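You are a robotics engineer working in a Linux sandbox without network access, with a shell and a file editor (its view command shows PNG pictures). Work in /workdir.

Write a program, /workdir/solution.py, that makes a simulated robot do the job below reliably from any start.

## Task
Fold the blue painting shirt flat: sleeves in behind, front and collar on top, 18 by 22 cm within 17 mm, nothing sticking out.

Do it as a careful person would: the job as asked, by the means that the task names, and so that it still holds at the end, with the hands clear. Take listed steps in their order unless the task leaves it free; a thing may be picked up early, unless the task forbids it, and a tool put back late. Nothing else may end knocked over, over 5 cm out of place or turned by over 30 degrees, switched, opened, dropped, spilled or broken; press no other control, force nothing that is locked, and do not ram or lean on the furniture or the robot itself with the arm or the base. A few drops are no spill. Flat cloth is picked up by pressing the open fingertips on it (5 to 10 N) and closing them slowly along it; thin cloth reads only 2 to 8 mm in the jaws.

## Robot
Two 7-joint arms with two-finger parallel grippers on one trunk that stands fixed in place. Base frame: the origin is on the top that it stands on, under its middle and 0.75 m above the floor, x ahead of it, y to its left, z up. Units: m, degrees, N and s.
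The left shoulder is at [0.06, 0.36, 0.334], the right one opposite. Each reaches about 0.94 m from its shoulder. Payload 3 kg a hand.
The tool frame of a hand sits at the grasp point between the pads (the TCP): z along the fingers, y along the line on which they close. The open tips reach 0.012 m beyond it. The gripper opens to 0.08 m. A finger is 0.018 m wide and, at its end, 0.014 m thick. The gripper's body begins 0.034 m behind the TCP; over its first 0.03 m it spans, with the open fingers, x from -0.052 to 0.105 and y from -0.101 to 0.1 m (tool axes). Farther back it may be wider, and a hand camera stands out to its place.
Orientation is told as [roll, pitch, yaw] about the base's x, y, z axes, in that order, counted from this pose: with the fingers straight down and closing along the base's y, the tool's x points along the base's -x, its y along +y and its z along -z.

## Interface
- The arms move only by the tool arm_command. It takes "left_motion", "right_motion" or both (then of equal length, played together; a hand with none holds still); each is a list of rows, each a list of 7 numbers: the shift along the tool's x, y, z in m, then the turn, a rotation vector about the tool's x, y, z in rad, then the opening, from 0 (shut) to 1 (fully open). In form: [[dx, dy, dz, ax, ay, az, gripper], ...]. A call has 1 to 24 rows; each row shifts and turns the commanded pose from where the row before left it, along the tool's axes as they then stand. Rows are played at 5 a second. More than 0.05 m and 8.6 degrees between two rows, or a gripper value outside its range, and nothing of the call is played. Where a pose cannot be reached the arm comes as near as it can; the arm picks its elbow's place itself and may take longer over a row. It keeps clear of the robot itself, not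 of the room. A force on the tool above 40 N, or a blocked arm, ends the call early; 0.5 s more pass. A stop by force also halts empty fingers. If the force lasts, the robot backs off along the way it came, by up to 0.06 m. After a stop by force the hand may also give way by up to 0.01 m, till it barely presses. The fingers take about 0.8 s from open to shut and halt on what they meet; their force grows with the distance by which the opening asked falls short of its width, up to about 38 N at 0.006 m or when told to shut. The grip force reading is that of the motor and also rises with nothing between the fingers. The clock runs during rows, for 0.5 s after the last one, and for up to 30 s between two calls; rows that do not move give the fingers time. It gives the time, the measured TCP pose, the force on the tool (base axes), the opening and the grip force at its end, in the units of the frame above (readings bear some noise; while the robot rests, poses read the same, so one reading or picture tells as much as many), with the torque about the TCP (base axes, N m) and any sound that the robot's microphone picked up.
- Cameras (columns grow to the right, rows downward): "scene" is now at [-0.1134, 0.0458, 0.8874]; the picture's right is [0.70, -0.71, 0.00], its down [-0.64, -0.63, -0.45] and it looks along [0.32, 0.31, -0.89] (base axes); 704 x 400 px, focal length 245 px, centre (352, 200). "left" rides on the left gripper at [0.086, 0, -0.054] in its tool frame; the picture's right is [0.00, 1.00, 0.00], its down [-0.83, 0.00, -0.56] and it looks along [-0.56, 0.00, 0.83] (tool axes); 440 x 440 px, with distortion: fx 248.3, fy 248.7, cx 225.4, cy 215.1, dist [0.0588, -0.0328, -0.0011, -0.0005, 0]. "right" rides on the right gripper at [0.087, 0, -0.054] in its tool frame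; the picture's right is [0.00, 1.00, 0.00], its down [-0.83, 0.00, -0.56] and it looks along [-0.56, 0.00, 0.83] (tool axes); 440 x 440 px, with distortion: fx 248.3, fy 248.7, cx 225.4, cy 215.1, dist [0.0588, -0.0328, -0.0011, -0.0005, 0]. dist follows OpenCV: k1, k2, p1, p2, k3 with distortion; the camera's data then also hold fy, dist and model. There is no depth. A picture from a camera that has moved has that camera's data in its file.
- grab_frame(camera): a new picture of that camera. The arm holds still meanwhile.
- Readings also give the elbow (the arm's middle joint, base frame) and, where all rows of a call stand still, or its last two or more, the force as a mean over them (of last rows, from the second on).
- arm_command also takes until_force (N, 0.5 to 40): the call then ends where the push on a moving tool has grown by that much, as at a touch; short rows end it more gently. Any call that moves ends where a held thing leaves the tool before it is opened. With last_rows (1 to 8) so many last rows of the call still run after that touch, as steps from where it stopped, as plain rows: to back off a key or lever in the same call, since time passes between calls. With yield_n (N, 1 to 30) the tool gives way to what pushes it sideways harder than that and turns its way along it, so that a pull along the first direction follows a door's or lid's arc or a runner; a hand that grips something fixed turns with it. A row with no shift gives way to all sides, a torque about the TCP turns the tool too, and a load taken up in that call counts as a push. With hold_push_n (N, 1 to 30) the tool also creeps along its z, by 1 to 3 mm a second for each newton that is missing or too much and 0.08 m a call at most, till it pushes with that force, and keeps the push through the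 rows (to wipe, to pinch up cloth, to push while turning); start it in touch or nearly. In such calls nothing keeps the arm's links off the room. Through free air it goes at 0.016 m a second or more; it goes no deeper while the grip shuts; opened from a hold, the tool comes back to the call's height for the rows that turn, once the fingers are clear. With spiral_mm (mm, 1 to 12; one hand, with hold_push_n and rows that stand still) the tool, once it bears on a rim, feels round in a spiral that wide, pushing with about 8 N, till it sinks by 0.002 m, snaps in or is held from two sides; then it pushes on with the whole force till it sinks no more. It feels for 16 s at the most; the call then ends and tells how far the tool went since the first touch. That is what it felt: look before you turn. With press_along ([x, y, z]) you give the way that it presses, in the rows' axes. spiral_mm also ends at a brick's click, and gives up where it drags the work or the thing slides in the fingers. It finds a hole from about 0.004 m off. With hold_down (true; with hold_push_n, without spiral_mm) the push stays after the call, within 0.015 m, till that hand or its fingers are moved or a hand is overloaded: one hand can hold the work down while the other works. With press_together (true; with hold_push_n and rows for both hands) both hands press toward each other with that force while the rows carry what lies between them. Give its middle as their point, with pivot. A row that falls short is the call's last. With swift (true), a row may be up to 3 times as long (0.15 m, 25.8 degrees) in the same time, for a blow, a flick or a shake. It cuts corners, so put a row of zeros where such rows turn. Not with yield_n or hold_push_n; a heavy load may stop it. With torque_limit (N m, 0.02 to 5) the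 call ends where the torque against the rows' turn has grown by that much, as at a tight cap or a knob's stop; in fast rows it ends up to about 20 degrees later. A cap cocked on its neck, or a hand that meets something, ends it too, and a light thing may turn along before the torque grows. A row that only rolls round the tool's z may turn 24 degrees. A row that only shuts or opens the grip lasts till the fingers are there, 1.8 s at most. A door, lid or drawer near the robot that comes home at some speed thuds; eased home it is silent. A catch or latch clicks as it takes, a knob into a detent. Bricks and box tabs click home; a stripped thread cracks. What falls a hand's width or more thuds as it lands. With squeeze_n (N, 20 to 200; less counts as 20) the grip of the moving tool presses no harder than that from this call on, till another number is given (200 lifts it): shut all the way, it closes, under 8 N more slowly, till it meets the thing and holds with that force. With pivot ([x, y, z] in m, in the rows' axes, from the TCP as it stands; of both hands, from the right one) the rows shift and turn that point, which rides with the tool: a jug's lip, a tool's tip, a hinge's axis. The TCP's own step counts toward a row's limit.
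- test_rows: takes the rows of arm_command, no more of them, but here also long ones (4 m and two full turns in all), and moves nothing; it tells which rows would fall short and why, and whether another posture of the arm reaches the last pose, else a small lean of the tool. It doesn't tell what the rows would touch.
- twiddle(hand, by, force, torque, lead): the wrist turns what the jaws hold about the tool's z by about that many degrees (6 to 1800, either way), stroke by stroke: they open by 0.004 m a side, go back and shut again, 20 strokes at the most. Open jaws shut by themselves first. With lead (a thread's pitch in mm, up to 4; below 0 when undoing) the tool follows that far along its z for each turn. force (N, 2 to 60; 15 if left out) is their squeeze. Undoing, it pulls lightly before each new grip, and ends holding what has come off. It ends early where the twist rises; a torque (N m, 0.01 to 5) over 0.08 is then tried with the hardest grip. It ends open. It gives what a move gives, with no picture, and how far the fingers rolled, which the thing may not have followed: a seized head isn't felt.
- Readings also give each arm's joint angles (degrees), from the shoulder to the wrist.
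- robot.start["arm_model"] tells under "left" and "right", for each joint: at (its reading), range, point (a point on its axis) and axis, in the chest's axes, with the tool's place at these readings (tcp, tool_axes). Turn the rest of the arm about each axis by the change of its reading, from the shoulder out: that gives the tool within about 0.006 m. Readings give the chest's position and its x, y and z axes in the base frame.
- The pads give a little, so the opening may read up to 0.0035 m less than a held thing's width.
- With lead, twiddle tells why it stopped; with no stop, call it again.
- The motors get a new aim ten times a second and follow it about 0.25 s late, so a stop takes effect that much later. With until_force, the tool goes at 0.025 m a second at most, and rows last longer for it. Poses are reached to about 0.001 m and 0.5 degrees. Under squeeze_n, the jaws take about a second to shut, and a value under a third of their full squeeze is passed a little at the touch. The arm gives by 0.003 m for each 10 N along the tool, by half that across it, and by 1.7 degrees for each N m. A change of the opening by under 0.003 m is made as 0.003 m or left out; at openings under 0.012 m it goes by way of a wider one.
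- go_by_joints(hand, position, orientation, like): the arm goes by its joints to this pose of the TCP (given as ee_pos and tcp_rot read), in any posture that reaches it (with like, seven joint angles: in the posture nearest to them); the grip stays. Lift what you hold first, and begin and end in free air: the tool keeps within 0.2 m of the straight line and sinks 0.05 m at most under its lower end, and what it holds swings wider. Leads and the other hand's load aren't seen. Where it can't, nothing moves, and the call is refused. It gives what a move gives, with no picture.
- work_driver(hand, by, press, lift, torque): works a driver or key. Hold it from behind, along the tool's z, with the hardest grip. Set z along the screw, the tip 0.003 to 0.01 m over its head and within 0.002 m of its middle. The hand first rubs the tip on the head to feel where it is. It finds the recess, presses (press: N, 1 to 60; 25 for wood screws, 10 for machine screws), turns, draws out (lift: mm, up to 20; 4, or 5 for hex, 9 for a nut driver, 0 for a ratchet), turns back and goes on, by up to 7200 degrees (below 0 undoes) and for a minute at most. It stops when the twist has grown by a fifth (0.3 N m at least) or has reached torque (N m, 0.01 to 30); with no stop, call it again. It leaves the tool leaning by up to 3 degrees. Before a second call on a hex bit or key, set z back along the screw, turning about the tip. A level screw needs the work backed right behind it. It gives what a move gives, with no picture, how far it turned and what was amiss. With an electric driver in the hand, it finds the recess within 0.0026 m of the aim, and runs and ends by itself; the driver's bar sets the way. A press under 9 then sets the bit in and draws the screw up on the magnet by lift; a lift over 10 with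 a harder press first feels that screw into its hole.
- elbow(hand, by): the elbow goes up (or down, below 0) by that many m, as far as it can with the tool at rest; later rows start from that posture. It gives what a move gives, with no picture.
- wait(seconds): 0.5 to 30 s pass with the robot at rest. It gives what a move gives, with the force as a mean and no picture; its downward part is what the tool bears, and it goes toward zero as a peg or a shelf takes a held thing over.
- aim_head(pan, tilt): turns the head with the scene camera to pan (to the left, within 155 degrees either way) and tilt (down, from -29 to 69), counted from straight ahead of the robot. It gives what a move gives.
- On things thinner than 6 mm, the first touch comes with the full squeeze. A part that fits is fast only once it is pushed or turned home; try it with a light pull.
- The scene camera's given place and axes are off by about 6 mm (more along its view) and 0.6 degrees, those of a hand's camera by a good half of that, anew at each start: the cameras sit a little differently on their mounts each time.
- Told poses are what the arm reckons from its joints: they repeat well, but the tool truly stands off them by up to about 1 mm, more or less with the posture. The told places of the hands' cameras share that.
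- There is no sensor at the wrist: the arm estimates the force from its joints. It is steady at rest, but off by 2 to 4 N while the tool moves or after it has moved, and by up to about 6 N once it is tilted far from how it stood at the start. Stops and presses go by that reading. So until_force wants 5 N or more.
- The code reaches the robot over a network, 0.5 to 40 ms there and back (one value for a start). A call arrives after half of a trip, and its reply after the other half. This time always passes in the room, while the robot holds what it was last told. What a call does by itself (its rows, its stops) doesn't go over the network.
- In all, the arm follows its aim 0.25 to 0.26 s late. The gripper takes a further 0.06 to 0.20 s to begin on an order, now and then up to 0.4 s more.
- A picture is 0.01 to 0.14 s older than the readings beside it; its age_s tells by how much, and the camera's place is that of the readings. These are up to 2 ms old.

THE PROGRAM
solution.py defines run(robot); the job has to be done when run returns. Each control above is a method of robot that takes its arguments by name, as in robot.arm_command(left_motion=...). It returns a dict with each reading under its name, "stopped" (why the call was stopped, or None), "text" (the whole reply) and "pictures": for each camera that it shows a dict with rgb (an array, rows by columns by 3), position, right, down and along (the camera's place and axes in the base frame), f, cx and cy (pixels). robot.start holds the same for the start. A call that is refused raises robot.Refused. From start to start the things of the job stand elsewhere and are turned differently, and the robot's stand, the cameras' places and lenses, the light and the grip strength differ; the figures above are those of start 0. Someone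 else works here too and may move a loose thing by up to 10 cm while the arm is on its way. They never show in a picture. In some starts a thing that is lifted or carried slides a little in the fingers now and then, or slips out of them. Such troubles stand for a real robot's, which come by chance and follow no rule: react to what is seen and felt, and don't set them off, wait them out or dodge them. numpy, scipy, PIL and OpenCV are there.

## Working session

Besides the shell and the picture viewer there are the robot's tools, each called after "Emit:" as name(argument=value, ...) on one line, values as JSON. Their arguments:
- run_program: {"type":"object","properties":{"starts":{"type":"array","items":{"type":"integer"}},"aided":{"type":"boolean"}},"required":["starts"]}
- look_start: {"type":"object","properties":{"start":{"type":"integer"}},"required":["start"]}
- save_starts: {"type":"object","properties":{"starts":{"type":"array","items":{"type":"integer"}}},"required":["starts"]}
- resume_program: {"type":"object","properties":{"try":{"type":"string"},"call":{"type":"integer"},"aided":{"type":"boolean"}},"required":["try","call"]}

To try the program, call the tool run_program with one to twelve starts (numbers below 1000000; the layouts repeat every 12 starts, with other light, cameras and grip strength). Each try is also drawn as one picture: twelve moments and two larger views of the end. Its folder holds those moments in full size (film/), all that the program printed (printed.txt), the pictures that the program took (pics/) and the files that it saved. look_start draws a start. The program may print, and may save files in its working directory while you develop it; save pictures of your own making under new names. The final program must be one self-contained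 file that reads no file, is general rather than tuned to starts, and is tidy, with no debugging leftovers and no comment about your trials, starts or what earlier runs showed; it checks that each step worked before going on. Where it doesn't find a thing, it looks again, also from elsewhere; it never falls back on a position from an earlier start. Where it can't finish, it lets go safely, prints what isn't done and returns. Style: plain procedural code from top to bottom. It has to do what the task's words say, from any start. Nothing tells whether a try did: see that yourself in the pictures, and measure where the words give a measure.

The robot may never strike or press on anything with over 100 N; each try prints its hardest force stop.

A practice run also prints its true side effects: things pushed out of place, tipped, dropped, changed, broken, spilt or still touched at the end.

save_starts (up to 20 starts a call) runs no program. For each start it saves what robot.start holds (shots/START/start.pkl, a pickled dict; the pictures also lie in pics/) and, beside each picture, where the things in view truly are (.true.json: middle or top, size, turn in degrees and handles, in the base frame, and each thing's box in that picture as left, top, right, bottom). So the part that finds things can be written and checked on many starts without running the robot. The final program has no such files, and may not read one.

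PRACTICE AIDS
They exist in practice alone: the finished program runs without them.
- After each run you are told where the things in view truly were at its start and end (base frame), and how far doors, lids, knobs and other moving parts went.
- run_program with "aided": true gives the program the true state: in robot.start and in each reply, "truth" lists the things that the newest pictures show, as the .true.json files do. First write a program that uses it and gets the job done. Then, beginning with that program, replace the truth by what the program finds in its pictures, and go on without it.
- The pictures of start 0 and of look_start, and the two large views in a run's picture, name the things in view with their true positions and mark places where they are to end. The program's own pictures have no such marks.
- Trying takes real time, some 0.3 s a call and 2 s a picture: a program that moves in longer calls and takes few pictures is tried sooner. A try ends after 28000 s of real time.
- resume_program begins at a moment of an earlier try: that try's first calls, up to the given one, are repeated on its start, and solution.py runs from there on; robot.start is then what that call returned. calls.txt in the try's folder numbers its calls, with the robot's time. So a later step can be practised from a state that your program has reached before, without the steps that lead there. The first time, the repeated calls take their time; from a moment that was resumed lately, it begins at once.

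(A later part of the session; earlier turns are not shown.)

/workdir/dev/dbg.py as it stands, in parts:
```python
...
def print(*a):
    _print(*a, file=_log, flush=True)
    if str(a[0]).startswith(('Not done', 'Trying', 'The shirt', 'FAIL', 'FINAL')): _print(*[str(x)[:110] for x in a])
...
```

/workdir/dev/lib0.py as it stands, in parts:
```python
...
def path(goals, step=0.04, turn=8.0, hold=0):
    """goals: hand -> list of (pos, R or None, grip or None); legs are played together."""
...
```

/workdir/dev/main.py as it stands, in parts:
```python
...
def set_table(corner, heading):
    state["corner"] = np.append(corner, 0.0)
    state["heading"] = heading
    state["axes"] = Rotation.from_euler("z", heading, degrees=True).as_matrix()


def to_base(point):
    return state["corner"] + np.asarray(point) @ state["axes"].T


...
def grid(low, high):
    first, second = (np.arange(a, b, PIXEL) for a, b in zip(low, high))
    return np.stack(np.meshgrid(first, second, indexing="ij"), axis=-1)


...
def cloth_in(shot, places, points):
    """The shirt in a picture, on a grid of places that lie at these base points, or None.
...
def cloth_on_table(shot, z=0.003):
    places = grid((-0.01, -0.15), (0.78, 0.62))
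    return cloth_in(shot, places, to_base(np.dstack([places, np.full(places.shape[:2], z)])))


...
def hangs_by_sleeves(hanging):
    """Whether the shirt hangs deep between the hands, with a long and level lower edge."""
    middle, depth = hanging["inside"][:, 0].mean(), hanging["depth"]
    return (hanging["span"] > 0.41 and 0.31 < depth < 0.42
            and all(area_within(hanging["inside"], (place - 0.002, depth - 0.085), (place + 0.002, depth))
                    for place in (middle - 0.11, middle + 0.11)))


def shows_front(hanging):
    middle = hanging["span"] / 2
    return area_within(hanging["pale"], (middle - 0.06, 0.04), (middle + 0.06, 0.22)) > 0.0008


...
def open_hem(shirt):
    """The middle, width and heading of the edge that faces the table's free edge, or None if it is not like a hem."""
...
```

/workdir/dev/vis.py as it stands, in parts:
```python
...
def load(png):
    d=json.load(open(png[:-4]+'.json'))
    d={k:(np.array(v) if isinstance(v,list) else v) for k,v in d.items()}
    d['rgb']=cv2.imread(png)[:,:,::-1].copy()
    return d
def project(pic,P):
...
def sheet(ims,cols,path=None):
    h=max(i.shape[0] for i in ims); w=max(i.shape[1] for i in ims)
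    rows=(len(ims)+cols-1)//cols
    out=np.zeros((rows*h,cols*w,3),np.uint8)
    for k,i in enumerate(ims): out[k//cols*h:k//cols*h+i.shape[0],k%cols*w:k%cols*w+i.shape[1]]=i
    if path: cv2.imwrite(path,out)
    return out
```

View /workdir/pics/m2.png

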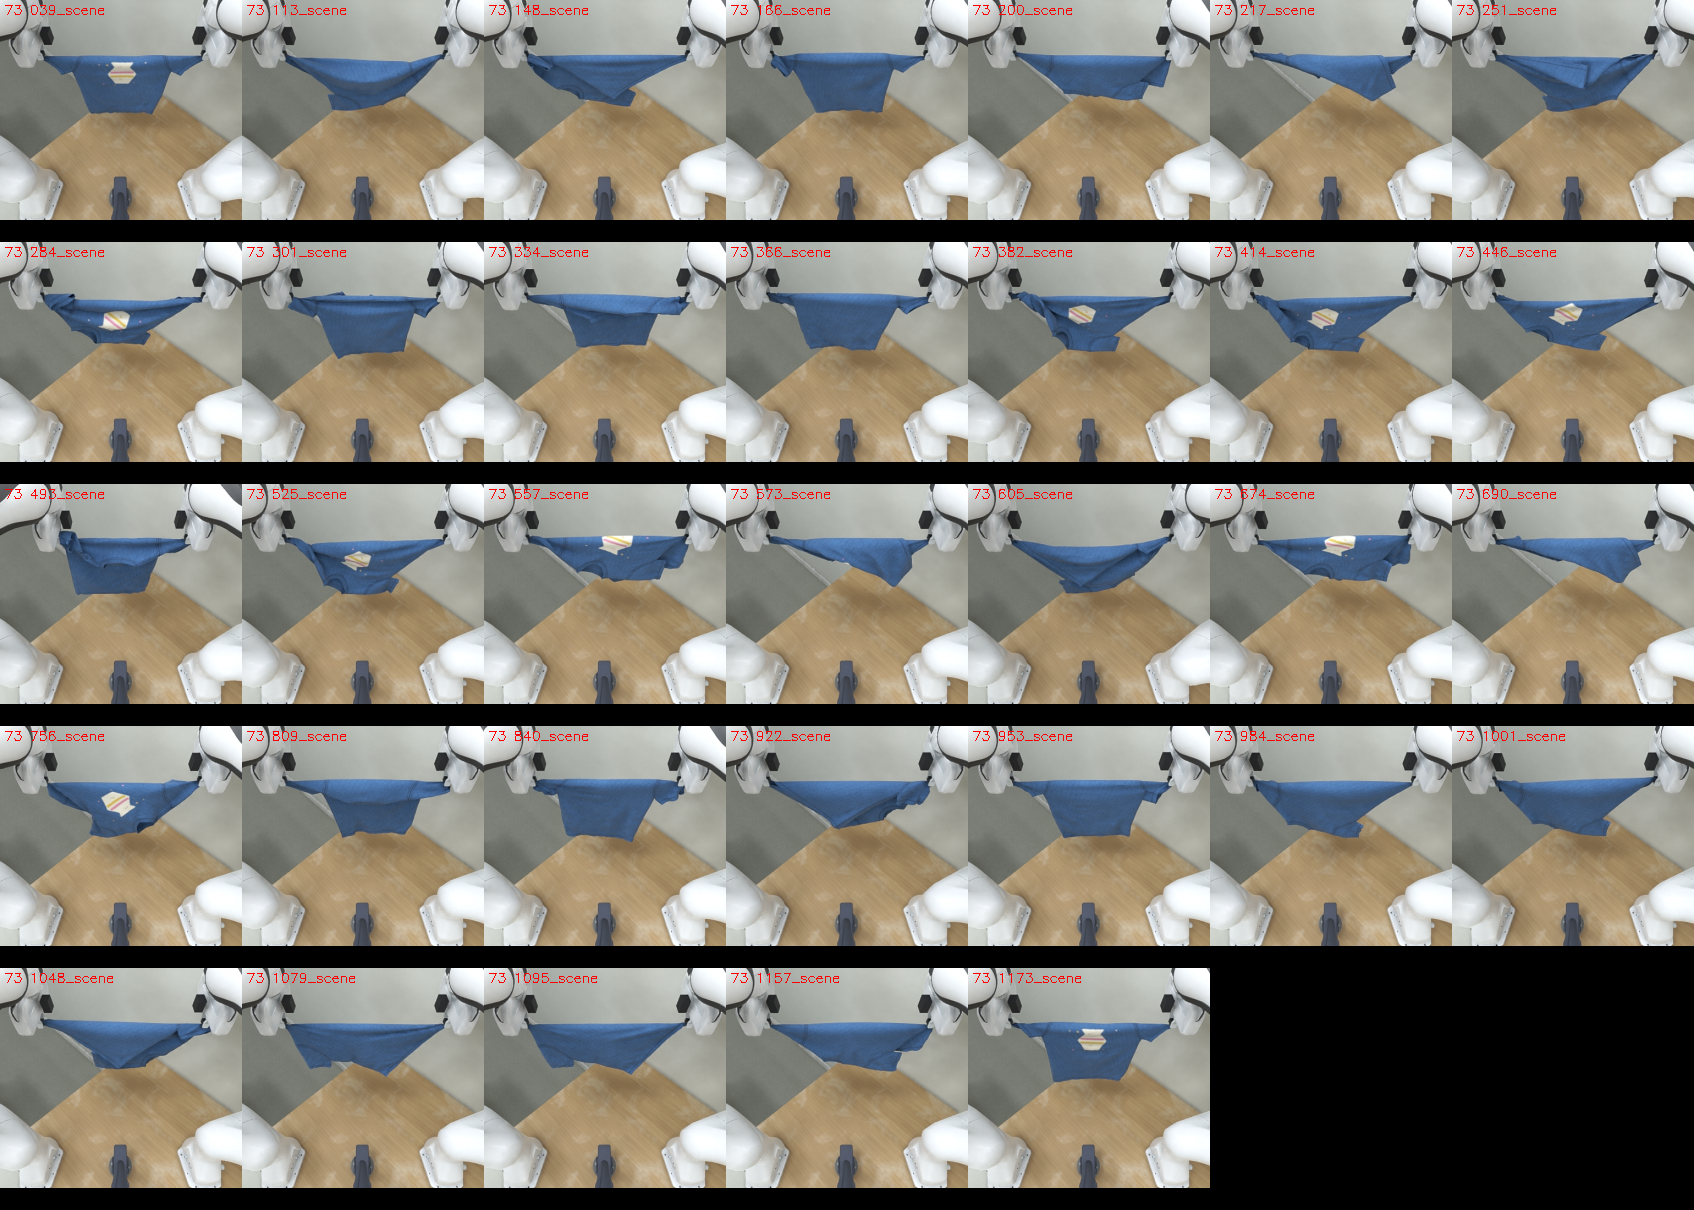

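View /workdir/pics/m0.png

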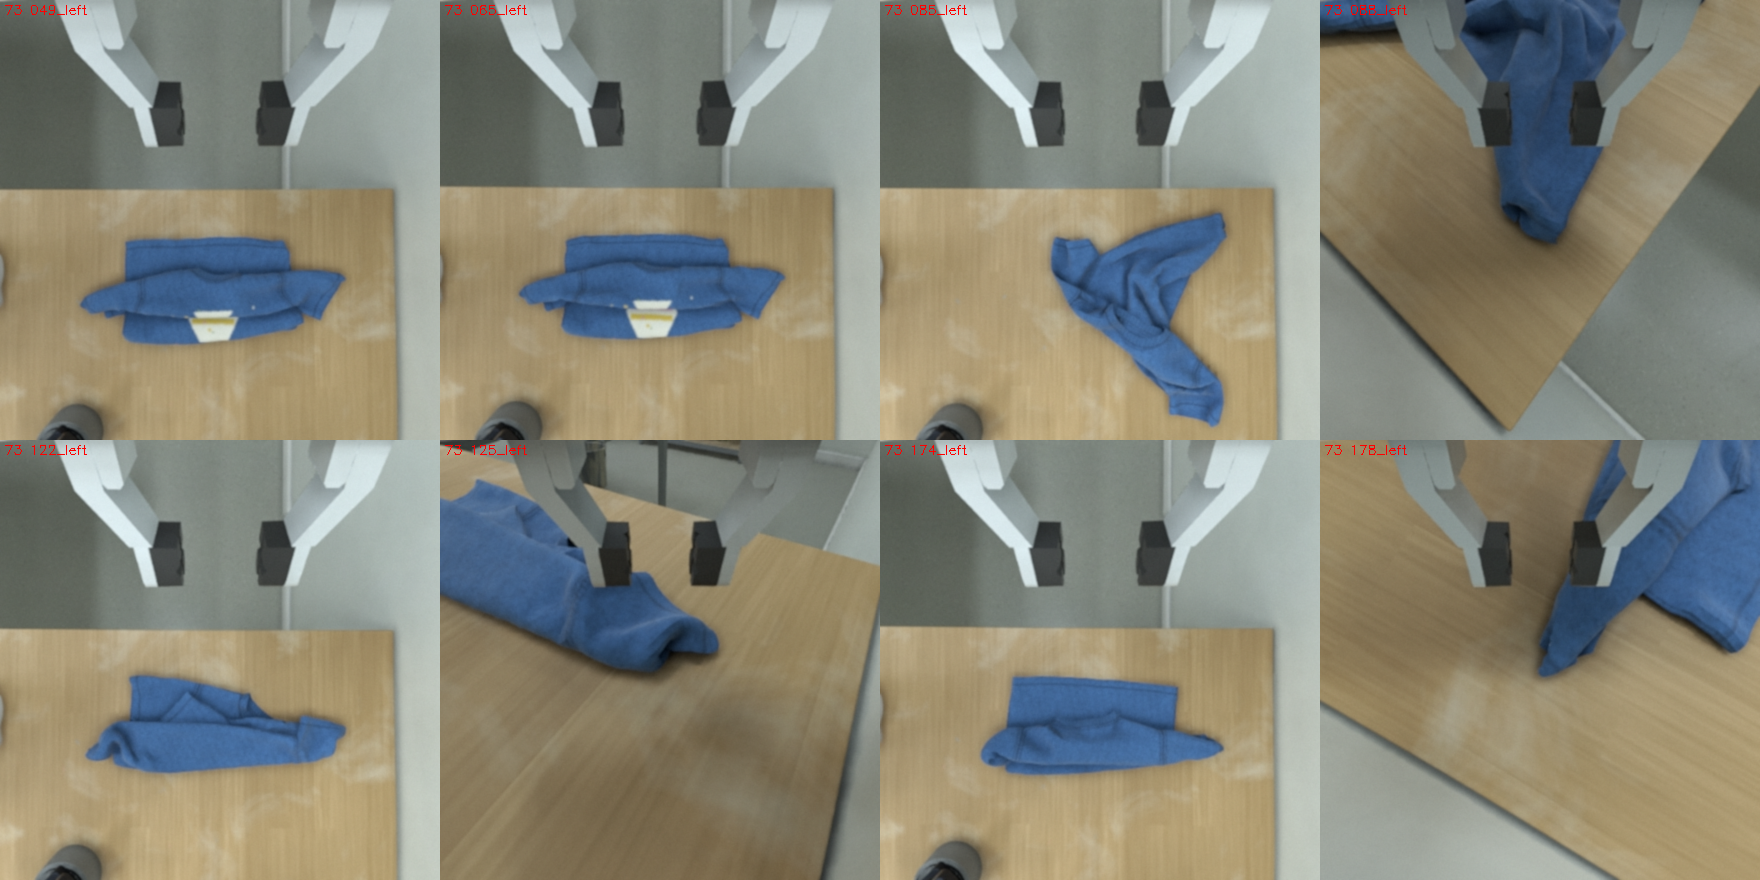

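```bash
cd /workdir; cat > dev/story.py <<'E'
"""story.py LOG: what each pinch caught, by the truth"""
import sys,re,ast,numpy as np
names=['H0','H1','S0','S1','N']
for f in sys.argv[1:]:
    T=None; print('==',f)
    for l in open(f):
        m=re.match(r'\s+truth (\w+) (\[\[.*?\]\])',l)
        if m: T=np.array(ast.literal_eval(m.group(2))); cam=m.group(1); continue
        if 'hold_push_n' in l and T is not None:
            for h,u,v,z,hd,w in re.findall(r'\| (\w) (\S+) (\S+) (\S+) (\S+) F\[.*?\] w(\S+)',l):
                p=np.array([float(u),float(v)]); d=np.linalg.norm(T[:,:2]-p,axis=1); o=np.argsort(d)
                print('   t%s %s pinch at %.2f %.2f hd %s w%s -> %s %.0f, %s %.0f'%(l.split('/')[0],h,*p,hd,w,names[o[0]],d[o[0]]*1000,names[o[1]],d[o[1]]*1000), '' if h=='r' else ' '.join('%s(%.2f,%.2f)'%(n,*t[:2]) for n,t in zip(names,T)))
        if l.startswith('HANG'):
            L,R=np.array([0.524,0.025]),np.array([0.166,0.385]); a=(L-R)/np.linalg.norm(L-R)
            print(l.strip(), ' '.join('%s(%.2f,%.2f)'%(n,(t[:2]-R)@a,0.52-t[2]) for n,t in zip(names,T)) if T is not None else '')
        elif l.startswith(('MISS','ERROR','STAGE','SWING','PLAN')): print(l.strip()[:150])
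E
python dev/story.py runs/037_start73/log.txt | head -150
```

```text
== runs/037_start73/log.txt
STAGE 0 -> 0 area 0.0303 None
   t 27.9 l pinch at 0.36 0.08 hd -159 w3.2 -> S1 15, H1 114 H0(0.49,0.09) H1(0.46,0.14) S0(0.52,0.17) S1(0.35,0.09) N(0.43,0.18)
   t 59.9 r pinch at 0.11 0.14 hd 188 w2.8 -> S0 2, H1 107 
HANG span 0.507 depth 0.358 area 0.118 mid 0.008 True True H0(0.41,0.34) H1(0.11,0.33) S0(0.00,0.03) S1(0.51,0.02) N(0.26,0.10)
   t 98.1 l pinch at 0.49 0.11 hd -5 w4.1 -> H0 25, S1 133 H0(0.51,0.10) H1(0.22,0.11) S0(0.11,0.15) S1(0.59,0.20) N(0.35,0.18)
   t 98.1 r pinch at 0.16 0.14 hd 175 w0.0 -> S0 55, H1 68 
MISS
   t130.6 l pinch at 0.49 0.11 hd -6 w3.7 -> H0 29, S1 123 H0(0.51,0.10) H1(0.22,0.10) S0(0.11,0.15) S1(0.59,0.18) N(0.35,0.18)
   t130.6 r pinch at 0.16 0.14 hd 174 w2.1 -> S0 53, H1 74 
STAGE 1 -> 0 area 0.0638 None
   t171.2 l pinch at 0.11 0.05 hd -140 w3.0 -> H0 10, H1 230 H0(0.11,0.04) H1(0.31,0.17) S0(0.12,0.42) S1(0.42,0.10) N(0.26,0.23)
   t203.1 r pinch at 0.10 0.19 hd 183 w3.7 -> S0 14, N 138 
HANG span 0.507 depth 0.326 area 0.098 mid 0.009 True False H0(0.52,0.02) H1(0.29,0.23) S0(0.00,0.02) S1(0.39,0.31) N(0.14,0.23)
   t239.6 l pinch at 0.13 0.21 hd 123 w3.7 -> S0 37, N 120 H0(0.57,0.23) H1(0.40,0.12) S0(0.10,0.19) S1(0.49,0.09) N(0.24,0.16)
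   t271.2 r pinch at 0.13 0.12 hd 190 w3.5 -> H0 13, S1 149 
HANG span 0.508 depth 0.288 area 0.089 mid 0.028 False False H0(-0.02,0.01) H1(0.23,0.21) S0(0.48,0.02) S1(0.16,0.30) N(0.41,0.20)
   t308.4 r pinch at 0.27 0.05 hd 236 w2.8 -> S1 7, H1 115 
HANG span 0.485 depth 0.344 area 0.115 mid 0.018 True False H0(0.10,0.32) H1(0.40,0.32) S0(0.48,0.03) S1(0.01,0.02) N(0.28,0.07)
   t350.4 l pinch at 0.11 0.22 hd -150 w3.2 -> S1 6, H0 131 H0(0.18,0.11) H1(0.50,0.09) S0(0.51,0.23) S1(0.11,0.21) N(0.36,0.17)
   t381.0 r pinch at 0.15 0.10 hd 193 w2.5 -> H1 98, S0 156 
HANG span 0.481 depth 0.245 area 0.087 mid -0.041 False False H0(0.25,0.24) H1(-0.01,0.13) S0(0.06,0.23) S1(0.49,0.01) N(0.30,0.18)
   t416.4 r pinch at 0.14 0.10 hd 223 w3.0 -> S0 5, H1 122 
HANG span 0.507 depth 0.248 area 0.058 mid -0.061 False True H0(0.17,0.13) H1(0.02,0.15) S0(-0.00,0.01) S1(0.51,0.01) N(0.25,0.09)
   t459.6 l pinch at 0.27 0.14 hd -87 w3.7 -> H0 15, N 90 H0(0.26,0.12) H1(0.13,0.14) S0(0.10,0.23) S1(0.57,0.19) N(0.34,0.19)
   t489.0 r pinch at 0.13 0.12 hd 183 w3.2 -> S0 14, N 115 
HANG span 0.507 depth 0.337 area 0.105 mid -0.004 True False H0(0.53,0.01) H1(0.21,0.04) S0(-0.00,0.02) S1(0.37,0.32) N(0.13,0.23)
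   t521.9 l pinch at 0.13 0.20 hd 108 w1.8 -> S0 36, N 108 H0(0.60,0.18) H1(0.33,0.22) S0(0.10,0.19) S1(0.48,0.08) N(0.23,0.17)
   t548.8 r pinch at 0.13 0.16 hd 189 w2.5 -> H0 14, S1 132 
HANG span 0.507 depth 0.260 area 0.082 mid 0.030 False True H0(-0.01,0.01) H1(0.22,0.19) S0(0.48,0.03) S1(0.17,0.30) N(0.41,0.19)
   t583.7 r pinch at 0.28 0.04 hd 236 w3.7 -> S1 7, H1 72 
HANG span 0.465 depth 0.383 area 0.118 mid 0.005 True False H0(0.07,0.31) H1(0.38,0.32) S0(0.49,0.03) S1(0.03,0.03) N(0.28,0.05)
   t626.0 l pinch at 0.11 0.22 hd -159 w3.9 -> S1 2, H0 72 H0(0.15,0.16) H1(0.45,0.17) S0(0.54,0.20) S1(0.11,0.22) N(0.35,0.14)
   t657.5 r pinch at 0.18 0.18 hd 189 w2.8 -> S0 41, H1 62 
HANG span 0.508 depth 0.282 area 0.093 mid -0.013 False False H0(0.39,0.28) H1(0.09,0.27) S0(0.02,0.04) S1(0.49,0.01) N(0.25,0.09)
   t698.6 l pinch at 0.11 0.20 hd -159 w3.0 -> S0 19, H1 156 H0(0.49,0.05) H1(0.19,0.07) S0(0.13,0.22) S1(0.56,0.22) N(0.33,0.23)
   t730.5 r pinch at 0.16 0.18 hd 158 w3.0 -> S1 5, H0 73 
HANG span 0.507 depth 0.307 area 0.103 mid 0.018 False False H0(0.14,0.29) H1(0.42,0.26) S0(0.48,0.04) S1(-0.00,0.02) N(0.24,0.09)
   t766.0 r pinch at 0.24 0.10 hd 223 w2.8 -> H0 15, S1 161 
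HANG span 0.506 depth 0.318 area 0.095 mid 0.010 True True H0(-0.01,0.01) H1(0.25,0.18) S0(0.47,-0.01) S1(0.15,0.29) N(0.36,0.17)
   t806.8 l pinch at 0.53 0.20 hd -78 w3.5 -> S0 20, N 82 H0(0.10,0.19) H1(0.34,0.13) S0(0.52,0.22) S1(0.26,0.10) N(0.45,0.20)
   t836.1 r pinch at 0.15 0.10 hd 190 w3.7 -> H0 13, S1 107 
HANG span 0.508 depth 0.321 area 0.102 mid 0.020 True True H0(-0.01,0.01) H1(0.24,0.19) S0(0.48,0.01) S1(0.15,0.31) N(0.38,0.22)
   t874.3 l pinch at 0.56 0.21 hd 43 w3.2 -> S0 33, N 93 H0(0.10,0.17) H1(0.34,0.13) S0(0.56,0.18) S1(0.25,0.07) N(0.47,0.20)
   t906.2 r pinch at 0.14 0.26 hd 159 w3.2 -> H0 14, S1 127 
HANG span 0.507 depth 0.306 area 0.089 mid 0.012 False True H0(-0.02,0.01) H1(0.21,0.23) S0(0.50,0.03) S1(0.15,0.29) N(0.40,0.19)
   t942.1 r pinch at 0.26 0.10 hd 233 w3.2 -> S1 2, H1 47 
ERROR RuntimeError('the shirt slipped out of the fingers') ['advance', 'lay_out_hem', 'hold_up', 'hold_up', 'carry', 'require']
STAGE 1 -> 0 area 0.0395 None
   t976.3 l pinch at 0.47 0.16 hd 1 w3.7 -> S1 68, N 128 H0(0.22,0.18) H1(0.30,0.19) S0(0.28,0.01) S1(0.41,0.19) N(0.35,0.19)
   t1001.8 r pinch at 0.27 0.07 hd 176 w2.3 -> S0 10, H0 28 
HANG span 0.400 depth 0.330 area 0.104 mid 0.044 False False H0(0.46,0.30) H1(0.15,0.31) S0(0.03,0.03) S1(0.42,-0.01) N(0.27,0.08)
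   t1041.3 l pinch at 0.14 0.20 hd -147 w3.9 -> S0 30, H1 160 H0(0.53,0.11) H1(0.22,0.07) S0(0.12,0.23) S1(0.41,0.22) N(0.32,0.22)
   t1071.7 r pinch at 0.18 0.17 hd 147 w3.0 -> H0 14, S1 81 
HANG span 0.508 depth 0.325 area 0.101 mid 0.015 True True H0(-0.01,0.01) H1(0.24,0.21) S0(0.50,0.02) S1(0.14,0.30) N(0.37,0.20)
   t1106.4 l pinch at 0.57 0.19 hd -58 w3.5 -> S0 13, N 113 H0(0.10,0.20) H1(0.33,0.14) S0(0.56,0.18) S1(0.25,0.10) N(0.46,0.23)
   t1135.9 r pinch at 0.14 0.14 hd 181 w3.9 -> H0 76, S1 116 
HANG span 0.501 depth 0.225 area 0.079 mid -0.043 False True H0(-0.03,0.12) H1(0.23,0.23) S0(0.49,0.01) S1(0.05,0.20) N(0.31,0.15)
   t1171.1 r pinch at 0.15 0.10 hd 225 w3.5 -> S1 1, H0 127 
HANG span 0.508 depth 0.262 area 0.059 mid -0.059 False True H0(0.01,0.15) H1(0.17,0.13) S0(0.49,0.01) S1(-0.00,0.01) N(0.26,0.09)
   t1212.0 l pinch at 0.12 0.15 hd -117 w2.8 -> H0 11, S1 86 H0(0.11,0.14) H1(0.26,0.16) S0(0.56,0.19) S1(0.11,0.23) N(0.35,0.20)
   t1241.7 r pinch at 0.10 0.20 hd 141 w3.7 -> S0 11, N 137 
HANG span 0.508 depth 0.314 area 0.090 mid 0.001 True False H0(0.51,0.01) H1(0.29,0.22) S0(0.00,0.02) S1(0.36,0.33) N(0.12,0.23)
   t1281.1 l pinch at 0.13 0.19 hd -140 w1.4 -> S0 65, N 120 H0(0.61,0.19) H1(0.40,0.17) S0(0.09,0.25) S1(0.47,0.04) N(0.23,0.12)
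MISS
   t1307.6 l pinch at 0.13 0.19 hd -138 w0.0 -> S0 77, N 120 H0(0.61,0.19) H1(0.40,0.17) S0(0.09,0.26) S1(0.47,0.04) N(0.23,0.12)
MISS
   t1332.5 l pinch at 0.13 0.19 hd -138 w0.7 -> S0 77, N 121 H0(0.61,0.18) H1(0.40,0.17) S0(0.09,0.26) S1(0.47,0.04) N(0.23,0.12)
MISS
   t1354.2 l pinch at 0.09 0.26 hd 19 w3.2 -> S0 6, N 194 H0(0.60,0.19) H1(0.39,0.17) S0(0.08,0.25) S1(0.47,0.04) N(0.22,0.12)
   t1386.5 r pinch at 0.18 0.12 hd 183 w3.7 -> H0 70, H1 150 
HANG span 0.483 depth 0.226 area 0.078 mid -0.040 False True H0(-0.02,0.10) H1(0.24,0.22) S0(0.49,0.01) S1(0.05,0.19) N(0.31,0.17)
   t1422.7 r pinch at 0.15 0.13 hd 228 w3.5 -> S1 6, H0 112 
HANG span 0.508 depth 0.233 area 0.057 mid -0.052 False True H0(0.01,0.12) H1(0.20,0.13) S0(0.50,0.01) S1(-0.00,0.02) N(0.26,0.09)
   t1464.8 l pinch at 0.30 0.13 hd -97 w1.6 -> H1 9, N 76 H0(0.11,0.17) H1(0.29,0.14) S0(0.57,0.20) S1(0.12,0.20) N(0.36,0.18)
MISS
   t1488.4 l pinch at 0.28 0.14 hd -98 w1.8 -> H1 9, N 87 H0(0.11,0.17) H1(0.29,0.14) S0(0.57,0.20) S1(0.12,0.20) N(0.36,0.18)
MISS
   t1506.9 l pinch at 0.28 0.14 hd -100 w1.8 -> H1 14, N 85 H0(0.11,0.17) H1(0.29,0.14) S0(0.57,0.20) S1(0.12,0.20) N(0.36,0.18)
SWING FAILED left [0.15, 0.19, 0.56, -20.0, -18.0, 0.0, 0.0] RuntimeError('a hand fell short of its aim') | l 0.172 0.180 0.540 -35 F[-2  0  0] w0.0 g
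ERROR RuntimeError('a hand fell short of its aim') ['advance', 'lay_out_hem', 'trail_from_left_hand', 'swing', 'swing', 'require']
STAGE 1 -> 0 area 0.0329 {'origin': [0.035, 0.107], 'heading': -6.566, 'width': 0.162, 'length': 0.225}
   t1535.6 l pinch at 0.26 0.12 hd -14 w2.8 -> H1 39, S0 103 H0(0.14,0.17) H1(0.22,0.11) S0(0.16,0.15) S1(0.05,0.14) N(0.22,0.22)
   t1565.0 r pinch at 0.18 0.19 hd 186 w3.2 -> S1 15, N 113 
HANG span 0.486 depth 0.334 area 0.101 mid 0.010 False True H0(0.33,0.18) H1(0.47,0.11) S0(0.39,0.30) S1(0.00,0.02) N(0.15,0.23)
   t1605.9 l pinch at 0.46 0.12 hd -6 w4.4 -> S0 24, H0 59 H0(0.40,0.14) H1(0.54,0.21) S0(0.48,0.12) S1(0.12,0.15) N(0.27,0.14)
   t1605.9 r pinch at 0.14 0.15 hd 174 w4.6 -> S1 14, N 129 
STAGE 1 -> 0 area 0.0887 None
   t1648.0 l pinch at 0.10 0.35 hd -146 w2.8 -> S1 15, N 167 H0(0.42,0.34) H1(0.41,0.11) S0(0.11,0.05) S1(0.10,0.37) N(0.20,0.22)
   t1687.3 r pinch at 0.15 0.20 hd 170 w3.0 -> S0 34, H1 50 
HANG span 0.506 depth 0.333 area 0.104 mid -0.024 True False H0(0.35,0.31) H1(0.07,0.29) S0(-0.01,0.04) S1(0.50,0.01) N(0.25,0.09)
   t1729.0 l pinch at 0.11 0.26 hd -150 w3.9 -> S0 26, H1 140 H0(0.46,0.11) H1(0.17,0.13) S0(0.10,0.23) S1(0.57,0.25) N(0.34,0.21)
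   t1760.2 r pinch at 0.20 0.23 hd 168 w3.2 -> S1 28, H0 68 
HANG span 0.457 depth 0.374 area 0.117 mid 0.007 True False H0(0.13,0.34) H1(0.43,0.29) S0(0.48,0.04) S1(-0.00,0.05) N(0.22,0.07)
   t1791.6 l pinch at 0.09 0.22 hd -13 w3.2 -> S1 6, H0 143 H0(0.20,0.13) H1(0.49,0.18) S0(0.52,0.20) S1(0.09,0.23) N(0.28,0.16)
   t1820.1 r pinch at 0.20 0.17 hd 172 w0.7 -> H1 10, H0 103 
MISS
   t1835.5 r pinch at 0.20 0.17 hd 170 w0.0 -> H1 13, H0 101 
MISS
   t1850.7 r pinch at 0.20 0.17 hd 170 w1.4 -> H1 18, H0 98 
ERROR RuntimeError('the shirt slipped out of the fingers') ['advance', 'lay_out_hem', 'hold_up', 'hold_up', 'carry', 'require']
STAGE 1 -> 0 area 0.0439 None
   t1884.4 l pinch at 0.20 0.23 hd 117 w2.3 -> H1 13, S0 98 H0(0.29,0.19) H1(0.20,0.22) S0(0.25,0.15) S1(0.42,0.19) N(0.40,0.09)
   t1915.7 r pinch at 0.12 0.16 hd 181 w3.9 -> S1 70, N 126 
HANG span 0.508 depth 0.263 area 0.083 mid -0.013 False False H0(0.31,0.19) H1(0.50,0.03) S0(0.31,0.28) S1(0.00,0.08) N(0.08,0.16)
   t1953.6 l pinch at 0.42 0.03 hd -75 w3.0 -> S0 12, H0 147 H0(0.42,0.18) H1(0.57,0.20) S0(0.41,0.02) S1(0.11,0.23) N(0.18,0.13)
   t1984.0 r pinch at 0.14 0.13 hd 192 w2.8 -> S1 29, H0 110 
HANG span 0.498 depth 0.338 area 0.111 mid -0.010 True False H0(0.08,0.30) H1(0.38,0.31) S0(0.51,0.02) S1(0.02,0.04) N(0.25,0.10)
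   t2025.1 l pinch at 0.12 0.19 hd -145 w3.5 -> S1 26, H0 83 H0(0.17,0.12) H1(0.46,0.11) S0(0.57,0.19) S1(0.11,0.21) N(0.34,0.17)
   t2056.3 r pinch at 0.14 0.11 hd 205 w2.3 -> H1 6, S0 139 
HANG span 0.509 depth 0.336 area 0.104 mid 0.022 False False H0(0.23,0.19) H1(-0.01,0.02) S0(0.15,0.31) S1(0.51,0.04) N(0.39,0.23)
   t2085.6 r pinch at 0.11 0.15 hd 222 w21.4 -> H1 7, S0 143 
   t2087.7 r pinch at 0.11 0.15 hd 222 w2.5 -> H1 7, S0 143 
HANG span 0.507 depth 0.319 area 0.102 mid 0.014 True False H0(0.23,0.19) H1(0.00,0.01) S0(0.13,0.29) S1(0.51,0.04) N(0.37,0.22)
   t2125.6 l pinch at 0.11 0.15 hd -147 w2.3 -> H1 8, S0 129 H0(0.33,0.15) H1(0.11,0.16) S0(0.23,0.11) S1(0.57,0.18) N(0.47,0.18)
   t2169.0 r pinch at 0.16 0.24 hd 170 w0.7 -> S1 34, N 173 
MISS
   t2188.5 r pinch at 0.17 0.26 hd 170 w2.3 -> S1 25, N 180 
HANG span 0.507 depth 0.250 area 0.080 mid -0.010 False False H0(0.27,0.20) H1(0.51,0.01) S0(0.36,0.28) S1(-0.03,0.02) N(0.12,0.20)
   t2227.5 l pinch at 0.26 0.04 hd -116 w3.7 -> N 55, H0 166 H0(0.38,0.16) H1(0.58,0.26) S0(0.46,0.01) S1(0.08,0.25) N(0.21,0.08)
   t2253.4 r pinch at 0.19 0.17 hd 172 w2.1 -> H0 14, H1 109 
HANG span 0.508 depth 0.308 area 0.099 mid 0.026 False False H0(-0.01,0.01) H1(0.16,0.27) S0(0.48,0.22) S1(0.26,0.20) N(0.47,0.04)
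   t2289.1 r pinch at 0.11 0.16 hd 230 w3.2 -> H0 13, H1 150 
HANG span 0.507 depth 0.290 area 0.097 mid 0.028 False False H0(-0.01,0.01) H1(0.15,0.26) S0(0.49,0.22) S1(0.27,0.21) N(0.47,0.05)
   t2323.7 l pinch at 0.26 0.10 hd -113 w0.0 -> H1 16, S1 114 H0(0.10,0.17) H1(0.25,0.12) S0(0.59,0.16) S1(0.37,0.11) N(0.56,0.18)
MISS
   t2343.1 l pinch at 0.25 0.10 hd -115 w0.0 -> H1 14, S1 117 H0(0.10,0.17) H1(0.26,0.11) S0(0.59,0.16) S1(0.37,0.10) N(0.56,0.18)
MISS
   t2367.1 l pinch at 0.26 0.11 hd -111 w0.2 -> H1 8, S1 113 H0(0.10,0.16) H1(0.26,0.11) S0(0.59,0.16) S1(0.37,0.10) N(0.56,0.18)
MISS
   t2390.3 l pinch at 0.37 0.11 hd -94 w3.0 -> S1 9, H1 103 H0(0.10,0.16) H1(0.26,0.11) S0(0.59,0.16) S1(0.37,0.10) N(0.56,0.18)
   t2415.9 r pinch at 0.14 0.12 hd 184 w2.1 -> H1 46, H0 150 
HANG span 0.504 depth 0.266 area 0.090 mid -0.037 False False H0(0.22,0.19) H1(-0.01,0.10) S0(0.07,0.24) S1(0.51,0.02) N(0.31,0.18)
   t2450.9 r pinch at 0.17 0.13 hd 231 w3.7 -> S0 9, H1 121 
HANG span 0.507 depth 0.357 area 0.116 mid 0.008 True True H0(0.42,0.32) H1(0.11,0.33) S0(-0.00,0.02) S1(0.51,0.01) N(0.25,0.09)
   t2486.3 l pinch at 0.50 0.13 hd 4 w3.9 -> H0 27, S1 102 H0(0.52,0.12) H1(0.22,0.11) S0(0.12,0.19) S1(0.58,0.18) N(0.34,0.21)
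   t2486.3 r pinch at 0.22 0.11 hd 184 w2.5 -> H1 6, S0 135 
STAGE 1 -> 1 area 0.1386 {'origin': [0.094, 0.052], 'heading': 3.465, 'width': 0.321, 'length': 0.429}
   t2527.6 l pinch at 0.44 0.06 hd 4 w3.9 -> S1 56, N 180 H0(0.10,0.05) H1(0.10,0.36) S0(0.39,0.38) S1(0.39,0.06) N(0.51,0.22)
   t2527.6 r pinch at 0.11 0.07 hd 4 w3.2 -> H0 23, S1 278 
STAGE 2 -> 2 area 0.1087 {'origin': [0.085, 0.039], 'heading': -0.135, 'width': 0.246, 'length': 0.43}
   t2566.8 l pinch at 0.44 0.33 hd -160 w4.1 -> S0 25, N 231 H0(0.08,0.09) H1(0.11,0.27) S0(0.44,0.35) S1(0.43,0.08) N(0.51,0.11)
   t2566.8 r pinch at 0.10 0.28 hd -0 w3.0 -> H1 8, H0 187 
STAGE 3 -> 3 area 0.0763 {'origin': [0.08, 0.048], 'heading': -0.884, 'width': 0.18, 'length': 0.437}
   t2603.2 l pinch at 0.49 0.07 hd -91 w3.0 -> N 55, S1 66 H0(0.08,0.11) H1(0.11,0.16) S0(0.45,0.16) S1(0.43,0.09) N(0.51,0.12)
   t2603.2 r pinch at 0.48 0.21 hd 89 w3.7 -> S0 54, N 95 
STAGE 4 -> 4 area 0.0323 None
```

```bash
cd /workdir; cat dev/hang.py; echo ------; cat dev/hemtest.py; echo -----; cat dev/vis.py; ls -la /tmp/hang.pkl; du -sh runs; df -h /workdir | tail -1
```

```text
import glob,re,ast,sys,json,pickle,os
sys.path.insert(0,'/workdir/dev')
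import numpy as np, cv2
import main as M
def load(f):
    j=json.load(open(f[:-4]+'.json')); j={k:(np.array(v) if isinstance(v,list) else v) for k,v in j.items()}
    j['rgb']=cv2.imread(f)[:,:,::-1]; return j
out=[]
for f in sorted(glob.glob('/workdir/runs/0*/log.txt')):
    L=open(f).read().split('\n'); d=os.path.dirname(f)
    H=[(i,l) for i,l in enumerate(L) if l.startswith('HANG span') and 'truth scene' in L[i-1]]
    P=sorted(glob.glob(d+'/pics/*_scene.png'))[-len(H):]
    if not H or int(d.split('/')[-1][:3])<20: continue
    for (i,l),p in zip(H,P):
        c=ast.literal_eval(L[i-1][L[i-1].index('[['):L[i-1].index(']]')+2])
        span=float(l.split()[2])
        start,end=np.array([0.35,-0.01-span/2,0.52]),np.array([0.35,-0.01+span/2,0.52])
        places=M.grid((-0.15,-0.04),(span+0.15,0.52))
        pts=start+places[...,:1]*np.array([0,1,0])-places[...,1:]*np.array([0,0,1.])
        s=M.cloth_in(load(p),places,pts)
        lab='S' if min(c[2][2],c[3][2])>0.38 and max(c[0][2],c[1][2])<0.3 else 'x'
        out.append((lab,d.split('/')[-1],p,dict(s,span=span,depth=s['outline'][:,1].max()),c))
pickle.dump(out,open('/tmp/hang.pkl','wb')); print(len(out))
------
import glob,sys,re,os,ast,numpy as np,cv2
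sys.path.insert(0,'/workdir/dev'); import main as M
from vis import load,sheet
res=[]
for d in sorted(glob.glob('/workdir/runs/028*')+glob.glob('/workdir/runs/03[2356]*')):
    L=open(d+'/log.txt').read()
    v=[float(x) for x in re.findall(r'-?\d+\.\d+',re.findall(r'TABLE.*',L)[-1])]
    M.set_table(np.array(v[:2]),v[2])
    P=sorted(glob.glob(d+'/pics/*.png'))
    for a,f in zip(P,P[1:]):
        if 'scene' in a and 'left' in f and int(os.path.basename(a)[:3])>20:
            s=M.cloth_on_table(load(f))
            left,right=(M.tip_toward(s['outline'],M.unit(h)) for h in (-60,-120))
            w,ac=np.linalg.norm(left-right),M.heading_of(left-right)
            local=(s['inside']-right)@np.array([M.unit(ac),M.unit(ac+90)]).T
            res.append((bool(M.open_hem(s)),f[14:],round(w,3),round(ac),round(M.area_within(local,(0.02,0.01),(w-0.02,0.04))/(0.03*(w-0.04)),2)))
print(np.percentile([r[2:] for r in res if r[0]],[0,5,50,95,100],axis=0), sum(r[0] for r in res))
for r in res:
    if not r[0] or r[4]<0.97: print(r)
-----
import numpy as np, cv2, json, pickle
def load(png):
    d=json.load(open(png[:-4]+'.json'))
    d={k:(np.array(v) if isinstance(v,list) else v) for k,v in d.items()}
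    d['rgb']=cv2.imread(png)[:,:,::-1].copy()
    return d
def project(pic,P):
    P=np.asarray(P,float); d=P-pic['position']
    z=d@pic['along']; zz=np.maximum(z,1e-3); x=d@pic['right']/zz; y=d@pic['down']/zz
    if 'dist' in pic:
        k1,k2,p1,p2,k3=pic['dist']; r2=np.minimum(x*x+y*y,2.2); s=1+k1*r2+k2*r2*r2+k3*r2**3
        x,y=x*s+2*p1*x*y+p2*(r2+2*x*x), y*s+p1*(r2+2*y*y)+2*p2*x*y
    uv=np.stack([pic['cx']+pic['f']*x,pic['cy']+pic.get('fy',pic['f'])*y],-1)
    uv[z<1e-3]=-1e4
    return uv
def top(pic,x0=-0.2,x1=0.8,y0=-0.5,y1=0.5,res=0.002,z=0.0,grid=True):
    xs=np.arange(x1,x0,-res); ys=np.arange(y1,y0,-res)
    X,Y=np.meshgrid(xs,ys,indexing='ij')
    uv=project(pic,np.stack([X,Y,np.full_like(X,z)],-1)).astype(np.float32)
    im=cv2.remap(pic['rgb'],uv[...,0],uv[...,1],cv2.INTER_CUBIC)[:,:,::-1].copy()
    if grid:
        for x in np.arange(np.ceil(x0*10),x1*10)/10:
            for y in np.arange(np.ceil(y0*10),y1*10)/10:
                cv2.drawMarker(im,(int(round((y1-y)/res)),int(round((x1-x)/res))),(0,0,255),cv2.MARKER_CROSS,10 if abs(x)+abs(y)<1e-6 else 4,1)
    return im
def sheet(ims,cols,path=None):
    h=max(i.shape[0] for i in ims); w=max(i.shape[1] for i in ims)
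    rows=(len(ims)+cols-1)//cols
    out=np.zeros((rows*h,cols*w,3),np.uint8)
    for k,i in enumerate(ims): out[k//cols*h:k//cols*h+i.shape[0],k%cols*w:k%cols*w+i.shape[1]]=i
    if path: cv2.imwrite(path,out)
    return out
-rw-r--r-- 1 agent agent 199115215 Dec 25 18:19 /tmp/hang.pkl
1.4G	runs
/dev/vda        252G  3.0G   79G   4% /
```

```bash
cd /workdir; cat > dev/hang.py <<'E'
import glob,re,ast,sys,json,pickle,os
sys.path.insert(0,'/workdir/dev')
import numpy as np, cv2
import main as M
from vis import load
num=lambda p:int(os.path.basename(p).split('_')[0])
out=[]
for f in sorted(glob.glob('/workdir/runs/0*/log.txt')):
    L=open(f).read().split('\n'); d=os.path.dirname(f)
    H=[(i,l) for i,l in enumerate(L) if l.startswith('HANG span') and 'truth scene' in L[i-1]]
    A=sorted(glob.glob(d+'/pics/*.png'),key=num)
    P=[p for p in A if 'scene' in p][-len(H):]
    if not H or int(d.split('/')[-1][:3])<20: continue
    T=[l for l in L if l.startswith('TABLE')]
    if not T: continue
    v=[float(x) for x in re.findall(r'-?\d+\.\d+',T[-1])]
    M.set_table(np.array(v[:2]),v[2])
    for (i,l),p in zip(H,P):
        c=np.array(ast.literal_eval(L[i-1][L[i-1].index('[['):L[i-1].index(']]')+2]))
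        span=float(l.split()[2])
        start,end=np.array([0.35,-0.01-span/2,0.52]),np.array([0.35,-0.01+span/2,0.52])
        places=M.grid((-0.15,-0.04),(span+0.15,0.52))
        pts=start+places[...,:1]*np.array([0,1,0])-places[...,1:]*np.array([0,0,1.])
        s=M.cloth_in(load(p),places,pts)
        cb=M.to_base(c); names=['H0','H1','S0','S1','N']
        lab=''.join(names[np.argmin(np.linalg.norm(cb-h,axis=1))]+'-' for h in (end,start))[:-1]
        nxt=A[A.index(p)+1] if A.index(p)+1<len(A) else None
        t=M.cloth_on_table(load(nxt)) if nxt and 'left' in nxt else None
        small=lambda s:s and {k:(x.astype(np.float32) if isinstance(x,np.ndarray) else x) for k,x in s.items()}
        out.append(dict(lab=lab,run=d.split('/')[-1],p=p,hang=small(dict(s,span=span,depth=s['outline'][:,1].max())),c=c,nxt=nxt,table=small(t),frame=v))
pickle.dump(out,open('/tmp/hang.pkl','wb')); print(len(out))
import collections; print(collections.Counter(o['lab'] for o in out))
E
time python dev/hang.py
cat > dev/hang2.py <<'E'
import sys,pickle; sys.path.insert(0,'/workdir/dev')
import numpy as np,cv2, main as M
from vis import *
D=pickle.load(open('/tmp/hang.pkl','rb'))
sel=[o for o in D if o['lab'] in ('S1-S0','S0-S1') and (o['lab']=='S0-S1' or not M.shows_front(o['hang']) or not M.hangs_by_sleeves(o['hang'])) and o['table']]
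ims=[]
for o in sel:
    M.set_table(np.array(o['frame'][:2]),o['frame'][2])
    g=M.grid((0.0,-0.02),(0.68,0.36))[::2,::2].transpose(1,0,2)[:,::-1]
    uv=project(load(o['nxt']),M.to_base(np.dstack([g,np.zeros(g.shape[:2])]))).astype(np.float32)
    im=cv2.remap(cv2.imread(o['nxt']),uv[...,0],uv[...,1],1)
    cv2.putText(im,'%s %s %s hem=%s'%(o['run'][1:3]+o['run'][9:],o['p'].split('/')[-1][:4],o['lab'],bool(M.open_hem(o['table']))),(2,12),0,0.45,(0,0,255),1); ims.append(im)
sheet(ims,5,'pics/m0.png')
E
python dev/hang2.py
```

```text
136
Counter({'S1-S0': 84, 'S1-H1': 13, 'S0-H0': 11, 'S0-S1': 11, 'H0-S0': 7, 'H1-S1': 5, 'N-H0': 3, 'H1-N': 1, 'H0-N': 1})
real	0m24.638s
user	0m15.759s
sys	0m2.308s
```

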